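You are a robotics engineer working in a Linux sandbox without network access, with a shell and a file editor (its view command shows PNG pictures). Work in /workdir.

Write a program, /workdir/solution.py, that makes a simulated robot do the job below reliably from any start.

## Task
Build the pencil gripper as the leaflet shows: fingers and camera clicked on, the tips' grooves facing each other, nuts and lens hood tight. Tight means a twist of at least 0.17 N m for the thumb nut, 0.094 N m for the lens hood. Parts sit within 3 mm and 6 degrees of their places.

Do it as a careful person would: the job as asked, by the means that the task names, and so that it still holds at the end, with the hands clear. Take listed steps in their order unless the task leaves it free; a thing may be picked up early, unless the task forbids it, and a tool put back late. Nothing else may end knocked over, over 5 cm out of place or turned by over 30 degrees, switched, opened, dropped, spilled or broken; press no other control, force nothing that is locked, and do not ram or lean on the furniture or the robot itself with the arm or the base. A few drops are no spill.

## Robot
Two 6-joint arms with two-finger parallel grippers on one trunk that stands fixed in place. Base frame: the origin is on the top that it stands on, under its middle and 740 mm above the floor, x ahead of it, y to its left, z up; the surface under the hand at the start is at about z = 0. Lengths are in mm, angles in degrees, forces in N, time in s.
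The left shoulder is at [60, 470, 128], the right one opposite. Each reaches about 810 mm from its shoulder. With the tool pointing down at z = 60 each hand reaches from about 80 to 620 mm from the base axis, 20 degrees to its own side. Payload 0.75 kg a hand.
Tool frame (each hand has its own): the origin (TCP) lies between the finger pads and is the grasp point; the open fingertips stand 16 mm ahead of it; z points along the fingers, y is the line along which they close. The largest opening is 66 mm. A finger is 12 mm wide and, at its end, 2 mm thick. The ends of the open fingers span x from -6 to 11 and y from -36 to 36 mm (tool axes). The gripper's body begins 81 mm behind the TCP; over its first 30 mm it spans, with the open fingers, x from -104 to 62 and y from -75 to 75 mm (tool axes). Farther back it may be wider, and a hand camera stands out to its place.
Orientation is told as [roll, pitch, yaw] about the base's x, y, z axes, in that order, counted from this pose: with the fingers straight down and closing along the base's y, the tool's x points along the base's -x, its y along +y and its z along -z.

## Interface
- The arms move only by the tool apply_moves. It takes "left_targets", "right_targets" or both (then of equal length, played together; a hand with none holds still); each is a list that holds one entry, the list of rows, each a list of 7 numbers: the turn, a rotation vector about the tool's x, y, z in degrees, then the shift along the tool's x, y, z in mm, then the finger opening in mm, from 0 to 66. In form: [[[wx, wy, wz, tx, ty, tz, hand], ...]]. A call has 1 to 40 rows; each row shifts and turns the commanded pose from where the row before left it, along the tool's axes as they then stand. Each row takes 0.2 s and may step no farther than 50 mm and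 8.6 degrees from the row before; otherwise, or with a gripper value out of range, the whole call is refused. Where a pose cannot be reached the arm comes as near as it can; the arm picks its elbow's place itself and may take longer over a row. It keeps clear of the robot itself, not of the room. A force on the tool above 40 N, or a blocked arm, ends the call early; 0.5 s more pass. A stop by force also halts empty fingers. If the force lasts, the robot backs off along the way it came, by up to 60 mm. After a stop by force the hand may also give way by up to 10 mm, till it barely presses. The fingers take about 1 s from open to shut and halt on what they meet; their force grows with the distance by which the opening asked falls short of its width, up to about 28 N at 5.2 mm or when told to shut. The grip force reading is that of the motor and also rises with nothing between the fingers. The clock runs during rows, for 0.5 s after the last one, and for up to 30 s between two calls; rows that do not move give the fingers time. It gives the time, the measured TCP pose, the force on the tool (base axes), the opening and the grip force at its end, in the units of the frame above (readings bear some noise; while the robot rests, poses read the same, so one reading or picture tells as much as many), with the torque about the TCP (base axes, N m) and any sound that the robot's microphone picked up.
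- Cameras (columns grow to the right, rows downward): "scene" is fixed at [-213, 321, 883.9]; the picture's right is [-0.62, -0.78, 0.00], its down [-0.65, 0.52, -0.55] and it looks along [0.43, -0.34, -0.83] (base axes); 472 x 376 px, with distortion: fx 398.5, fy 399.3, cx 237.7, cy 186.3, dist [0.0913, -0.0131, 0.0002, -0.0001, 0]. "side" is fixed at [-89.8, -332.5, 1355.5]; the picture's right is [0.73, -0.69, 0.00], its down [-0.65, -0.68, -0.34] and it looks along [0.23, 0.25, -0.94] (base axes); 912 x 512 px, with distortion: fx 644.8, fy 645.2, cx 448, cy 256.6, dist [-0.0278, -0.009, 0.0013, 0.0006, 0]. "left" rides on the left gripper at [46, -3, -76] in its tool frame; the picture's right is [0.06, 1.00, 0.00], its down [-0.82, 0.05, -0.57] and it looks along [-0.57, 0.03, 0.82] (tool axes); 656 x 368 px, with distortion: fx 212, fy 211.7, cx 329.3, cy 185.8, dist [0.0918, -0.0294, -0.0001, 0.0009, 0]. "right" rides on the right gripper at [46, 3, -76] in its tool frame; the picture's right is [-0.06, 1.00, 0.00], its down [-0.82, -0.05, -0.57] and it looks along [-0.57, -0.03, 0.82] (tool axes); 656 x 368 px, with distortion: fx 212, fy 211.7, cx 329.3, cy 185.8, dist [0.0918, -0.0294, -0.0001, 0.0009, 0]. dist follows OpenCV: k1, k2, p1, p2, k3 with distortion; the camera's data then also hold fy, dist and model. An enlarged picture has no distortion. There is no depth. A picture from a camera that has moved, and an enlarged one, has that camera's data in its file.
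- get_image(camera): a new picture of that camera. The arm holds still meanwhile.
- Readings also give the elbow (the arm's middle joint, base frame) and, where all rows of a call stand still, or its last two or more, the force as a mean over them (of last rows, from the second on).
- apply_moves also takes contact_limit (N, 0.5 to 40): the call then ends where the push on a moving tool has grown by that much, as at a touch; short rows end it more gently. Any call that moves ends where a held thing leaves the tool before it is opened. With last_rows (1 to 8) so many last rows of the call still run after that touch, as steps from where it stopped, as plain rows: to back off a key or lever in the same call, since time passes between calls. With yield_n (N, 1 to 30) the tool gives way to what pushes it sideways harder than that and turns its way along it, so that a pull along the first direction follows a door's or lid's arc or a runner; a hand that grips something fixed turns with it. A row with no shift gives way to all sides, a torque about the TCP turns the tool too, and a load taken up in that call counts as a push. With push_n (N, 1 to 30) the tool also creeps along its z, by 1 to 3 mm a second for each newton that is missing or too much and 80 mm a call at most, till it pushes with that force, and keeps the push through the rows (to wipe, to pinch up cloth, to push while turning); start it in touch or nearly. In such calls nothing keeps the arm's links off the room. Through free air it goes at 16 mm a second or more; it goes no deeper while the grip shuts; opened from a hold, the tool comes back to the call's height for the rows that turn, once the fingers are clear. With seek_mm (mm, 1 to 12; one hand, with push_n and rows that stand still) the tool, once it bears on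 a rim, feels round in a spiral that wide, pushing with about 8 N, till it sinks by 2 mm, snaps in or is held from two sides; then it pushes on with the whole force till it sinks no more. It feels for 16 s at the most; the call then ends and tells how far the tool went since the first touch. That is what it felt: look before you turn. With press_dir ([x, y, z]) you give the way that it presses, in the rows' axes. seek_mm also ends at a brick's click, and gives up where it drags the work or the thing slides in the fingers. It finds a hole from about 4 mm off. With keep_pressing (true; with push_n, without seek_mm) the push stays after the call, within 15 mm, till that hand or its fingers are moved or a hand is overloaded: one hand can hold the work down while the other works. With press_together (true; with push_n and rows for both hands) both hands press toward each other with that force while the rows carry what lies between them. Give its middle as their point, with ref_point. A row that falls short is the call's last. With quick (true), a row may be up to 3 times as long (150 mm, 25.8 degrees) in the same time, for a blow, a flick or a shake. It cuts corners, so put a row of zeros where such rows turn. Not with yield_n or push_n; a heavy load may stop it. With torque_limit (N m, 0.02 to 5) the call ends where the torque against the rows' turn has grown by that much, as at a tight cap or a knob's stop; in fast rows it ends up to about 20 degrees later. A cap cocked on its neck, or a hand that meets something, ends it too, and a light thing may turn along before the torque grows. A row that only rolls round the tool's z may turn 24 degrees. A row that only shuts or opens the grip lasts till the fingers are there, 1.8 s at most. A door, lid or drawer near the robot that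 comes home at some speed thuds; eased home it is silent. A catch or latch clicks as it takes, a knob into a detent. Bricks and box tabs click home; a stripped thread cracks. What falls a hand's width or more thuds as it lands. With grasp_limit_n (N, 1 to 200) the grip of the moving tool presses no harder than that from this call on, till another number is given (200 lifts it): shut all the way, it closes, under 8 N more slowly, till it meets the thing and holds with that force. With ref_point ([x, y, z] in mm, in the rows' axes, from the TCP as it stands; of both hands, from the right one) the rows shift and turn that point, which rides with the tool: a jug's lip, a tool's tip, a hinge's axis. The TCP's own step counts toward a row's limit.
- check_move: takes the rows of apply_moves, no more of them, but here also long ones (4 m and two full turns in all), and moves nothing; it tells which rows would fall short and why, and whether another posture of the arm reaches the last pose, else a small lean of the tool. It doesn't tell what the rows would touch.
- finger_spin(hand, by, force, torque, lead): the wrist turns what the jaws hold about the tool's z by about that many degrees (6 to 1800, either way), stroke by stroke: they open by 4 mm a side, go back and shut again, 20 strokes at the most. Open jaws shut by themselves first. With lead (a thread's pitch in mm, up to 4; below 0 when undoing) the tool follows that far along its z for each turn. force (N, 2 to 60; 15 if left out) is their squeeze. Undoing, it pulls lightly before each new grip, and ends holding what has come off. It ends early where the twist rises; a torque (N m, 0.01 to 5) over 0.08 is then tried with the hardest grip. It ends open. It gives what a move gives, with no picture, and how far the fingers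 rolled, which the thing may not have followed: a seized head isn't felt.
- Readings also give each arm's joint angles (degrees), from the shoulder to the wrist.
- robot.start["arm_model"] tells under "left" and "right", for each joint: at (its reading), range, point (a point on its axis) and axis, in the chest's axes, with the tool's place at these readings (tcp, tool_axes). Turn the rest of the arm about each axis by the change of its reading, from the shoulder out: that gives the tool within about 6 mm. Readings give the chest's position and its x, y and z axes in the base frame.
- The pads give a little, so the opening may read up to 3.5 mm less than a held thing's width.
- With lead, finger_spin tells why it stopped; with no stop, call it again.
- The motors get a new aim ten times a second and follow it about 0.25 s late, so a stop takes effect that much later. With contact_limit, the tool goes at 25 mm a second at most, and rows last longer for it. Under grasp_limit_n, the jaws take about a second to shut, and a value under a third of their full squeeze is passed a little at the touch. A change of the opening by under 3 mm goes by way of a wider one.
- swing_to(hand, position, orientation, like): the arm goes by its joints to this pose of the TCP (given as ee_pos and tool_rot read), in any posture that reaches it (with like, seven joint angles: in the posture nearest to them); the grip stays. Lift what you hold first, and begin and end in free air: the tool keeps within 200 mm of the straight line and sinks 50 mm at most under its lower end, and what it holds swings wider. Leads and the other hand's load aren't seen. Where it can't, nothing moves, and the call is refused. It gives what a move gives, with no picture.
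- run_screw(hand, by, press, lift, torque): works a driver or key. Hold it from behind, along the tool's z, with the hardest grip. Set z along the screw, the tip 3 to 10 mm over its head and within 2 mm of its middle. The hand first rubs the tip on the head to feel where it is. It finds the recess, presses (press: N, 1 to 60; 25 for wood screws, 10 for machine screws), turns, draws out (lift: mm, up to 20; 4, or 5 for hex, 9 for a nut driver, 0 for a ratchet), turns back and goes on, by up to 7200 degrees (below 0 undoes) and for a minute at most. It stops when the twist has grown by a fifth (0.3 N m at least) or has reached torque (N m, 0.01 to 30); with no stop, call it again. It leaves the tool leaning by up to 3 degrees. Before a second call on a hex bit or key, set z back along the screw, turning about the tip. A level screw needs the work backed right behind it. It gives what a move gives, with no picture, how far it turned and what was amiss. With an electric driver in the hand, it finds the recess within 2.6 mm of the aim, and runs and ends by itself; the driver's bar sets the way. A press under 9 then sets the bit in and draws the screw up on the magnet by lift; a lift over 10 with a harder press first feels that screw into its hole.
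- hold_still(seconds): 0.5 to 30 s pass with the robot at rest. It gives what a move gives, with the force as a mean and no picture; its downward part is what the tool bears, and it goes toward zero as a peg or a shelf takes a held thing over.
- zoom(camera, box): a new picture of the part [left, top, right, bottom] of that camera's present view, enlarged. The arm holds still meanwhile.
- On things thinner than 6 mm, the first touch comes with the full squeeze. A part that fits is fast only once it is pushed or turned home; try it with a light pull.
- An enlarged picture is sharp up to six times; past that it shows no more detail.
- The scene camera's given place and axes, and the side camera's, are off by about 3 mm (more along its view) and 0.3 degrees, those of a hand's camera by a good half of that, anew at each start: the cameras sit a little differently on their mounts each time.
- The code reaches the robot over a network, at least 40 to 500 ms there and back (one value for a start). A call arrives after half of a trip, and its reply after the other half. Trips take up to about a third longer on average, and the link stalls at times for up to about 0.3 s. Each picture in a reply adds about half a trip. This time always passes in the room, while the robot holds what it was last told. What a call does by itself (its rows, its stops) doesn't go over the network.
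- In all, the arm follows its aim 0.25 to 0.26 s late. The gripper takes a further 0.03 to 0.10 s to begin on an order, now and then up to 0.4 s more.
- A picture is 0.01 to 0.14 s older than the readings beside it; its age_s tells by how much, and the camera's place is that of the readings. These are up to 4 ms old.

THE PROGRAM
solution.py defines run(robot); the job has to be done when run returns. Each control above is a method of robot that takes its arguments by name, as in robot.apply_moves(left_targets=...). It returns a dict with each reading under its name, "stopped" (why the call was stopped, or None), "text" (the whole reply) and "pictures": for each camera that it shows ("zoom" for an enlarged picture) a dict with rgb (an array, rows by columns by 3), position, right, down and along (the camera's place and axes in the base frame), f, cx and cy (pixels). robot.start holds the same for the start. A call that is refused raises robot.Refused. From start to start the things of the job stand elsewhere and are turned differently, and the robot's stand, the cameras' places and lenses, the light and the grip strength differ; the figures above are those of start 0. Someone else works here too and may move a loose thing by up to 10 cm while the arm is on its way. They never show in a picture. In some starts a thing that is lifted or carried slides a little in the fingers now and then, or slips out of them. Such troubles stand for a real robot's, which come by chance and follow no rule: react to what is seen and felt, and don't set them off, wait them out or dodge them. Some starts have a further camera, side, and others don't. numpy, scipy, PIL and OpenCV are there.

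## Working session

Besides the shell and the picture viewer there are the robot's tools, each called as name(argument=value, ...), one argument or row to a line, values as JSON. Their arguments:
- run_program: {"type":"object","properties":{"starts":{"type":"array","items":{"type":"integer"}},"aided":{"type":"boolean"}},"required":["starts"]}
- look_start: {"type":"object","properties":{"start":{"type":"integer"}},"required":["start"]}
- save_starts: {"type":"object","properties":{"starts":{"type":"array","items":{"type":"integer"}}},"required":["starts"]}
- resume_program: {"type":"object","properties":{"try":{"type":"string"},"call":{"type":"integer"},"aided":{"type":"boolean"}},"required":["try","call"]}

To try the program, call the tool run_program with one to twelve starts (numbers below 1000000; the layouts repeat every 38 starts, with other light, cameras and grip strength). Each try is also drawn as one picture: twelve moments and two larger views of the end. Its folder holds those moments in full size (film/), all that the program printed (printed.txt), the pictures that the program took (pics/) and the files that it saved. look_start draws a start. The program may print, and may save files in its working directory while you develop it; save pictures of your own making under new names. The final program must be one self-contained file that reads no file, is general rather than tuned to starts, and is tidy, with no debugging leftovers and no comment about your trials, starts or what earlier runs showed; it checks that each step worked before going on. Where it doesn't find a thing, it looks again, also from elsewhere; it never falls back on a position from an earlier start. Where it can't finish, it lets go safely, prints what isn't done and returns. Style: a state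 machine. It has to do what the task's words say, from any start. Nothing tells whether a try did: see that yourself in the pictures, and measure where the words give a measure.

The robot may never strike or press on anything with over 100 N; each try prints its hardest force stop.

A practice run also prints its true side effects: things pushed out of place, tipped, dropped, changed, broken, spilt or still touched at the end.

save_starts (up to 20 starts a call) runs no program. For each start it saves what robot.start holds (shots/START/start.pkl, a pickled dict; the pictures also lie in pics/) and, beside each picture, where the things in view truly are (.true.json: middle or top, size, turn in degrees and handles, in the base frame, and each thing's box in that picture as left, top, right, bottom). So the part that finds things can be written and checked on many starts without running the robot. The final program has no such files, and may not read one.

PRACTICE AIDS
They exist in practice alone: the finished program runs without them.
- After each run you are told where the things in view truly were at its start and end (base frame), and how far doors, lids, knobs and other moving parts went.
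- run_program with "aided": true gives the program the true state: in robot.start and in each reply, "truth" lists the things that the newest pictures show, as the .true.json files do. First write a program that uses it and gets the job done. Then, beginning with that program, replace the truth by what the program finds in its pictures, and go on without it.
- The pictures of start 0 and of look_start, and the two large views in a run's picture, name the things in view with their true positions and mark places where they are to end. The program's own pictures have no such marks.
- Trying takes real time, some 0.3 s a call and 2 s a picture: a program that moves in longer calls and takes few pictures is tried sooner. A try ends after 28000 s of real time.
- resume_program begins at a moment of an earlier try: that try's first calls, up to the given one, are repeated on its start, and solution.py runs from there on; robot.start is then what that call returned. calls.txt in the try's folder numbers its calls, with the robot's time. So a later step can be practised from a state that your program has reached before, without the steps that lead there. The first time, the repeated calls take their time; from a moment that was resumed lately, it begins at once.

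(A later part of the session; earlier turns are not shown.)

```bash
cd /workdir; wc -l dev/*.py
```

```text
    23 dev/anf.py
    10 dev/anf2.py
    23 dev/anlag.py
    19 dev/anq.py
    22 dev/anst.py
    20 dev/armfit.py
    18 dev/armfit2.py
    46 dev/ba.py
     9 dev/build.py
    24 dev/cstat.py
    30 dev/fake.py
    48 dev/fing.py
    15 dev/fixp.py
    78 dev/gba.py
    30 dev/init_fit.py
    52 dev/lib0.py
    10 dev/m.py
    77 dev/mdl.py
    21 dev/mkviews.py
    13 dev/mont.py
    13 dev/mont2.py
    19 dev/ortho.py
     8 dev/ov.py
   263 dev/p_arm.py
    88 dev/p_find.py
    66 dev/p_frames.py
   378 dev/p_geom.py
   340 dev/p_job.py
   171 dev/p_parts.py
   178 dev/p_plan.py
   279 dev/p_sight.py
    11 dev/pixo.py
    12 dev/reinit.py
    38 dev/replay.py
     7 dev/show.py
    36 dev/stitch.py
    33 dev/tfind.py
    16 dev/top.py
    18 dev/tr.py
    22 dev/u.py
    20 dev/vis.py
    78 dev/x_debug.py
    34 dev/x_e1.py
    27 dev/x_e2.py
    29 dev/x_grip.py
    14 dev/x_grip2.py
    10 dev/x_plan.py
    23 dev/x_rec.py
    28 dev/x_steps.py
    29 dev/x_t1.py
    21 dev/x_t2.py
  2897 total
```

```bash
cd /workdir/dev; cat p_geom.py p_frames.py
```

```text
import numpy as np
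import cv2
from scipy.spatial import ConvexHull
from scipy.spatial.transform import Rotation

# ---------------------------------------------------------------- poses
# A pose is a 4x4 matrix; a twist is (shift in mm, rotation vector in rad) in the pose's own axes.

DEG = np.pi / 180
DOWN = np.diag([-1.0, 1.0, -1.0, 1.0])


def pose(shift=(0, 0, 0), turn=None):
    T = np.eye(4)
    T[:3, 3] = shift
    if turn is not None:
        T[:3, :3] = turn
    return T


def rot(vector):
    return cv2.Rodrigues(np.asarray(vector, float))[0]


def at(x=0.0, y=0.0, z=0.0, yaw=0.0):
    return pose((x, y, z), rot((0, 0, yaw * DEG)))


def pitched(angle):
    return pose(turn=rot((0, angle * DEG, 0)))


def inv(T):
    return pose(-T[:3, :3].T @ T[:3, 3], T[:3, :3].T)


def carry(T, points):
    return np.asarray(points, float) @ T[:3, :3].T + T[:3, 3]


def twisted(T, twist):
    return T @ pose(twist[:3], rot(twist[3:]))


def twist_between(A, B):
    D = inv(A) @ B
    return np.r_[D[:3, 3], Rotation.from_matrix(D[:3, :3]).as_rotvec()]


def adjoint(T):
    """Maps a twist in the axes of T to the same motion in the axes that T is given in."""
    R, (x, y, z) = T[:3, :3], T[:3, 3]
    return np.block([[R, np.array([[0, -z, y], [z, 0, -x], [-y, x, 0]]) @ R], [np.zeros((3, 3)), R]])


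def yaw_of(T):
    return np.arctan2(T[1, 0], T[0, 0]) / DEG


def lean_of(T):
    return np.arccos(np.clip(abs(T[2, 2]), 0, 1)) / DEG


def wrap(angle, period=360.0):
    return (angle + period / 2) % period - period / 2


def norm(v):
    return np.linalg.norm(v, axis=-1)


def unit(v):
    return v / np.maximum(norm(v), 1e-12)[..., None]


def spread(shift, turn):
    """Covariance of a twist from standard deviations in mm and degrees."""
    return np.diag(np.r_[np.ones(3) * shift, np.ones(3) * turn * DEG] ** 2)


# ---------------------------------------------------------------- shapes

def rect(w, d, x=0.0, y=0.0, corner=0.0):
    signs = ((1, 1), (-1, 1), (-1, -1), (1, -1))
    if not corner:
        return np.array([(x + a * w / 2, y + b * d / 2) for a, b in signs])
    arc = np.linspace(0, np.pi / 2, 6)
    return np.array([(x + a * (w / 2 - corner) + corner * np.cos(t), y + b * (d / 2 - corner) + corner * np.sin(t))
                     for i, (a, b) in enumerate(signs) for t in arc + i * np.pi / 2])


def disc(diameter, x=0.0, y=0.0, sides=24):
    t = np.arange(sides) * 2 * np.pi / sides
    return np.c_[np.cos(t), np.sin(t)] * diameter / 2 * (1 + 3.3 / sides ** 2) + (x, y)


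def ring(outline, z):
    return np.c_[outline, np.full(len(outline), float(z))]


def prism(outline, low, high):
    return [ring(outline, low), ring(outline, high)]


def tenon(w, d, x, y, low, high, chamfer, taper):
    return prism(rect(w, d, x, y), low, high - taper) + [ring(rect(w - 2 * chamfer, d - 2 * chamfer, x, y), high)]


def pin(diameter, x, low, high, chamfer, taper):
    return prism(disc(diameter, x, 0, 16), low, high - taper) + [ring(disc(diameter - 2 * chamfer, x, 0, 16), high)]


class Shape:
    """Flat faces, which hide what lies behind them, and the edges between them, which show in pictures."""

    def __init__(self, sides, owner, planes, tints, edges):
        self.sides = sides      # the faces' borders: start, end
        self.owner = owner      # the face of each side
        self.planes = planes    # for each face: a point and the normal
        self.tints = tints      # for each face: the name of its colour
        self.edges = edges      # start, end, the two faces' normals, (rounding, weight, 0)

    def __add__(self, other):
        return Shape(np.r_[self.sides, other.sides], np.r_[self.owner, other.owner + len(self.planes)],
                     np.r_[self.planes, other.planes], np.r_[self.tints, other.tints], np.r_[self.edges, other.edges])

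    def __radd__(self, zero):
        return self

    def placed(self, T):
        R = T[:3, :3].T
        planes = np.stack([carry(T, self.planes[:, 0]), self.planes[:, 1] @ R], 1)
        edges = np.concatenate([carry(T, self.edges[:, :2]), self.edges[:, 2:4] @ R, self.edges[:, 4:]], 1)
        return Shape(carry(T, self.sides), self.owner, planes, self.tints, edges)

    def unmarked(self):
        return Shape(self.sides, self.owner, self.planes, self.tints, self.edges[:0])

    def corners(self):
        return self.sides[:, 0]

    def cast(self, rays):
        """Depth and face first met by the rays (x, y, 1) from the origin."""
        depth, face = np.full(len(rays), np.inf), np.full(len(rays), -1)
        offset = (self.planes[:, 0] * self.planes[:, 1]).sum(1)
        usable = offset < 0
        usable[self.owner[self.sides[:, 0, 2] < 3]] = False
        sides, owner = self.sides[usable[self.owner]], self.owner[usable[self.owner]]
        a, b = (sides[:, k, :2] / sides[:, k, 2:] for k in (0, 1))
        order = np.argsort(rays[:, 1])
        first, last = np.sort(np.searchsorted(rays[order, 1], np.c_[a[:, 1], b[:, 1]]), axis=1).T
        count = last - first
        s = np.repeat(np.arange(len(a)), count)
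        r = order[np.arange(len(s)) - np.repeat(np.cumsum(count) - count - first, count)]
        crossed = a[s, 0] + (rays[r, 1] - a[s, 1]) * (b[s, 0] - a[s, 0]) / (b[s, 1] - a[s, 1]) > rays[r, 0]
        pairs, times = np.unique(r[crossed] * len(offset) + owner[s[crossed]], return_counts=True)
        r, f = np.divmod(pairs[times % 2 == 1], len(offset))
        z = offset[f] / ((rays[r] * self.planes[f, 1, :2]).sum(1) + self.planes[f, 1, 2])
        far_first = np.argsort(-z)
        depth[r[far_first]], face[r[far_first]] = z[far_first], f[far_first]
        return depth, face


def solid(rings, tint, holes=(), pockets=(), rounding=0.0, weight=1.0, foot=1.0, top=1.0):
    """A body through anticlockwise rings, with holes through it and pockets in its top.
    foot and top weigh the edges of its first and last ring."""
    sides, owner, planes, edges = [], [], [], []

    def face(loops, normal):
        for loop in loops:
            sides.append(np.stack([loop, np.roll(loop, -1, 0)], 1))
            owner.append(np.full(len(loop), len(planes)))
        planes.append([loops[0][0], normal])

    def edge(a, b, n1, n2, share):
        edges.append(np.stack([a, b, n1, n2, np.tile([rounding, weight * share, 0], (len(a), 1))], 1))

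    def wall(wall_rings, sign, below):
        for low, high in zip(wall_rings, wall_rings[1:]):
            low2, high2 = np.roll(low, -1, 0), np.roll(high, -1, 0)
            normals = sign * unit(np.cross(high2 - low, high - low2))
            for quad, normal in zip(np.stack([low, low2, high2, high], 1), normals):
                face([quad], normal)
            edge(low, low2, np.broadcast_to(below, low.shape), normals, foot if low is wall_rings[0] else 1)
            edge(low, high, np.roll(normals, 1, 0), normals, 1)
            below = normals
        edge(high, high2, normals, np.broadcast_to(up, low.shape), top)

    up = unit(np.cross(rings[-1], np.roll(rings[-1], -1, 0)).sum(0))
    face([rings[0]] + [h[0] for h in holes], -up)
    face([rings[-1]] + [h[-1] for h in (*holes, *pockets)], up)
    wall(rings, 1, -up)
    for hole in holes:
        wall(hole, -1, -up)
    for pocket in pockets:
        face([pocket[0]], up)
        wall(pocket, -1, up)
    edges = np.concatenate(edges)
    return Shape(np.concatenate(sides), np.concatenate(owner), np.array(planes),
                 np.array([tint] * len(planes), dtype='U8'), edges[edges[:, 4, 1] > 0])


# ---------------------------------------------------------------- pictures and edge fitting

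class Picture:
    """An undistorted picture with its camera's pose as read."""

    def __init__(self, data):
        self.f, self.centre = data['f'], np.array([data['cx'], data['cy']]) - PIXEL_ORIGIN
        axes = np.array([data['right'], data['down'], data['along']]).T
        self.read = pose(data['position'], Rotation.from_matrix(axes).as_matrix())
        self.rgb = np.ascontiguousarray(data['rgb'])
        self.size = np.array(self.rgb.shape[1::-1])
        if 'dist' in data:
            lens = np.array([[self.f, 0, self.centre[0]], [0, data['fy'], self.centre[1]], [0, 0, 1]])
            ideal = np.array([[self.f, 0, self.centre[0]], [0, self.f, self.centre[1]], [0, 0, 1]])
            grid = cv2.initUndistortRectifyMap(lens, np.array(data['dist'], float), None, ideal, tuple(self.size), cv2.CV_32FC1)
            self.rgb = cv2.remap(self.rgb, *grid, cv2.INTER_CUBIC, borderMode=cv2.BORDER_REPLICATE)
        self.tone = cv2.GaussianBlur(np.sqrt(self.rgb.astype(np.float32) + 6), (0, 0), 0.7)
        self.maps, self.table = {}, None

    def project(self, points):
        return points[..., :2] / np.maximum(points[..., 2:], 1e-3) * self.f + self.centre

    def rays(self, pixels):
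        return (pixels - self.centre) / self.f

    def inside(self, pixels, margin=0):
        return ((pixels >= margin) & (pixels <= self.size - 1 - margin)).all(-1)

    def sample(self, pixels, image=None):
        grid = pixels.reshape(len(pixels), -1, 2).astype(np.float32)
        values = cv2.remap(self.tone if image is None else image, grid, None, cv2.INTER_LINEAR,
                           borderMode=cv2.BORDER_REPLICATE)
        return values.reshape(pixels.shape[:-1] + (-1,))

    def edge_maps(self, shrink):
        """How much each place of the shrunk picture looks like an edge, for eight directions."""
        if shrink not in self.maps:
            tone = cv2.resize(self.tone, None, fx=1 / shrink, fy=1 / shrink, interpolation=cv2.INTER_AREA)
            gx, gy = cv2.Scharr(tone, -1, 1, 0) / 32, cv2.Scharr(tone, -1, 0, 1) / 32
            xx, xy, yy = (gx * gx).sum(2), (gx * gy).sum(2), (gy * gy).sum(2)
            energy = xx + yy
            strength = energy / (energy + 0.03 * shrink)
            maps = []
            for t in np.arange(8) * np.pi / 8:
                c, s = float(np.cos(t)), float(np.sin(t))
                maps.append(strength * ((c * c * xx + 2 * c * s * xy + s * s * yy) / (energy + 1e-6)) ** 6)
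            maps = np.array([cv2.GaussianBlur(cv2.dilate(m, np.ones((3, 3))), (0, 0), 0.8) for m in maps])
            self.maps[shrink] = maps - 0.5 * maps.mean(0)
        return self.maps[shrink]


PIXEL_ORIGIN = 0.5


def outline(shape, T, picture, screen=None, spacing=6.0, margin=3):
    """Points on the edges of the shape that show when it lies at T before the camera and behind the screen:
    their places and directions in the shape's axes, their weights and the edges they lie on."""
    seen = shape.placed(T)
    a, b, n1, n2, extra = seen.edges.transpose(1, 0, 2)
    front1, front2 = (n1 * a).sum(1) < 0, (n2 * a).sum(1) < 0
    bend = (n1 * n2).sum(1)
    rim = front1 != front2
    shown = (rim | (front1 & front2 & (bend < 0.87))) & (np.minimum(a[:, 2], b[:, 2]) > 10)
    length = norm(picture.project(a) - picture.project(b)) * shown
    ends = np.cumsum(length)
    marks = np.arange(spacing / 2, ends[-1] if len(ends) else 0, spacing)
    e = np.searchsorted(ends, marks)
    t = (ends[e] - marks) / length[e]
    points = a[e] + (b - a)[e] * t[:, None]
    pixels = picture.project(points)
    keep = picture.inside(pixels, margin)
    e, t, points, pixels = e[keep], t[keep], points[keep], pixels[keep]
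    keep = seen.cast(picture.rays(pixels))[0] > points[:, 2] - 0.15
    if screen is not None and len(e):
        around = pixels[:, None] + [[2, 2], [-2, 2], [2, -2], [-2, -2]]
        nearest = screen.cast(picture.rays(around.reshape(-1, 2)))[0].reshape(-1, 4).min(1)
        keep &= nearest > points[:, 2] - 1.0 - 8 * points[:, 2] / picture.f
    e, t, points = e[keep], t[keep], points[keep]
    along, middle = unit(b - a)[e], unit(n1 + n2)[e]
    graze = unit(np.cross(along, points))
    graze *= np.sign((graze * middle).sum(1))[:, None]
    inward = middle * np.sqrt(2 / np.maximum(1 + bend[e], 0.2))[:, None]
    points = points + extra[e, :1] * (np.where(rim[e, None], graze, middle) - inward)
    return carry(inv(T), points), along @ T[:3, :3], extra[e, 1] * np.where(rim[e], 1.0, 0.6), (e, t)


def edge_normals(picture, T, points, along):
    pixels = picture.project(carry(T, points))
    tangent = unit(picture.project(carry(T, points + 0.01 * along)) - pixels)
    return pixels, tangent[:, ::-1] * (1, -1)


def edge_slopes(picture, T, points, normals):
    """How far each point moves across its edge in the picture for each component of a twist of T."""
    P = carry(T, points)
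    d = np.c_[normals, -(normals * P[:, :2]).sum(1) / P[:, 2]] * (picture.f / P[:, 2:]) @ T[:3, :3]
    return np.c_[d, np.cross(points, d)]


def edges_across(picture, pixels, normals, reach):
    """The steps of colour along each normal: their distances in pixels and how clear they are."""
    steps = np.arange(-reach - 2, reach + 3)
    tangent = normals[:, ::-1] * (1, -1)
    grid = (pixels[:, None, None] + normals[:, None, None] * steps[None, :, None, None]
            + tangent[:, None, None] * np.array([-2.0, 0, 2])[None, None, :, None])
    profile = picture.sample(grid).mean(2)
    slope = norm(profile[:, 2:] - profile[:, :-2]) / 2
    before, here, after = slope[:, :-2], slope[:, 1:-1], slope[:, 2:]
    peak = (here > before) & (here >= after)
    offset = steps[2:-2] + 0.5 * (before - after) / np.minimum(before - 2 * here + after, -1e-6) * peak
    clear = peak * here ** 4 / (here ** 4 + 0.14 ** 4) * np.minimum(1, 0.6 + 0.5 * here)
    return offset, clear


class Fit:
    """A fitted pose, the information that the pictures hold on it, and the share of its edges that they show."""

    def __init__(self, T, info, pull, quality, count):
        self.T, self.info, self.pull, self.quality, self.count = T, info, pull, quality, count


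def refine(views, shape, T, expected, doubt, reach=8, spacing=6.0):
    """Fits the pose T of a shape to the edges in views of (picture, camera pose, screen before the shape),
    held to the expected pose with the covariance doubt."""
    hold = np.linalg.inv(doubt)
    rounds = [(reach, (reach / 2, reach / 3, reach / 4, reach / 6))] * (reach > 4) + [(4, (1.6, 1.2, 0.9)), (3, (0.8, 0.7))]
    for far, blurs in rounds:
        found = []
        for picture, camera, screen in views:
            rel = inv(camera) @ T
            points, along, weight, _ = outline(shape, rel, picture, screen, spacing)
            if len(points):
                pixels, normals = edge_normals(picture, rel, points, along)
                offset, clear = edges_across(picture, pixels, normals, far)
                found.append((edge_slopes(picture, rel, points, normals), offset, clear, weight))
        if not found:
            return Fit(T, np.zeros((6, 6)), np.zeros(6), 0.0, 0)
        J, offset, clear, weight = map(np.concatenate, zip(*found))
        worth = weight / (0.5 ** 2 * max(3.0, len(J) / 40))
        pulled, x = twist_between(T, expected), np.zeros(6)
        for blur in np.repeat(blurs, 2):
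            match = clear * np.exp(-0.5 * ((offset - (J @ x)[:, None]) / blur) ** 2)
            total = match.sum(1)
            aim = (match * offset).sum(1) / (total + 1e-9)
            w = worth * total / (total + 0.15) * min(1, (1.2 / blur) ** 2)
            info = J.T @ (J * w[:, None])
            x = np.linalg.solve(info + hold, J.T @ (w * aim) + hold @ pulled)
        T = twisted(T, x)
    near = (clear * np.exp(-0.5 * ((offset - (J @ x)[:, None]) / 1.0) ** 2)).max(1)
    return Fit(T, info, J.T @ (w * (aim - J @ x)), float(near @ weight / weight.sum()), len(J))


def slide(picture, shape, T, radius, screen=None, shrink=3, count=2):
    """The best shifts of the shape's outline within the picture, up to radius pixels, as (score, shift)."""
    points, along, weight, _ = outline(shape, T, picture, screen, 2.5 * shrink, -radius)
    if len(points) < 8:
        return []
    pixels, normals = edge_normals(picture, T, points, along)
    r = int(radius / shrink) + 1
    maps = picture.edge_maps(shrink)
    maps = np.pad(maps, ((0, 0), (2 * r + 2,) * 2, (2 * r + 2,) * 2), constant_values=0.15)
    bins = np.round(np.arctan2(normals[:, 1], normals[:, 0]) * 8 / np.pi).astype(int) % 8
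    cells = np.round((pixels + 0.5) / shrink - 0.5).astype(int) + r + 2
    score = np.zeros((2 * r + 1, 2 * r + 1), np.float32)
    for k, (u, v), w in zip(bins, cells, weight / weight.sum()):
        score += float(w) * maps[k, v:v + 2 * r + 1, u:u + 2 * r + 1]
    vs, us = np.nonzero(score >= cv2.dilate(score, np.ones((5, 5))))
    best = np.argsort(-score[vs, us])[:count]
    return [(float(score[vs[i], us[i]]), np.array([us[i] - r, vs[i] - r]) * float(shrink)) for i in best]


def shifted_in_view(picture, T, shift, centre):
    """The pose before the camera that moves the shape's centre by so many pixels at the same distance."""
    P = carry(T, centre)
    ray = np.r_[picture.rays(picture.project(P) + shift), 1]
    return pose(unit(ray) * norm(P) - P) @ T
from p_geom import *

# ---------------------------------------------------------------- what is known of all poses

class Estimate:
    """One Kalman filter over the errors of all frames: arms, cameras and things."""

    def __init__(self):
        self.frames, self.cov = [], np.zeros((0, 0))

    def add(self, frame):
        self.frames.append(frame)
        self.cov = np.pad(self.cov, (0, 6))
        return slice(len(self.cov) - 6, len(self.cov))

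    def slopes(self, viewer, frame):
        return adjoint(inv(frame.pose())) @ (frame.motion() - viewer.motion())

    def doubt(self, viewer, frame):
        H = self.slopes(viewer, frame)
        return H @ self.cov @ H.T

    def learn(self, viewer, frame, seen, info, pull, floor):
        """Takes in that the frame was seen at this pose from the viewer. floor is the least doubt of such a sight."""
        H, total = self.slopes(viewer, frame), np.zeros(len(self.cov))
        for _ in range(3):
            H = self.slopes(viewer, frame)
            miss = twist_between(inv(viewer.pose()) @ frame.pose(), seen) + H @ total
            gain = self.cov @ H.T @ np.linalg.inv(np.eye(6) + info @ (H @ self.cov @ H.T + floor))
            step = gain @ (info @ miss + pull) - total
            for each in self.frames:
                each.correct(step[each.slot])
            total += step
        self.cov = self.cov - gain @ info @ H @ self.cov
        self.cov = (self.cov + self.cov.T) / 2


class Frame:
    """A pose in the axes of a parent frame."""

    def __init__(self, estimate, parent, local, doubt):
        self.estimate, self.slot = estimate, estimate.add(self)
        self.put(parent, local, doubt)

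    def put(self, parent, local, doubt):
        self.parent, self.local = parent, local
        self.estimate.cov[self.slot] = self.estimate.cov[:, self.slot] = 0
        self.loosen(doubt)

    def loosen(self, doubt):
        self.estimate.cov[self.slot, self.slot] += doubt

    def pose(self):
        return self.local if self.parent is None else self.parent.pose() @ self.local

    def own_motion(self):
        return adjoint(self.pose())

    def motion(self):
        """The twist in the base axes that each error of the estimate gives this frame."""
        G = np.zeros((6, len(self.estimate.cov))) if self.parent is None else self.parent.motion()
        G[:, self.slot] += self.own_motion()
        return G

    def correct(self, twist):
        self.local = twisted(self.local, twist)
```

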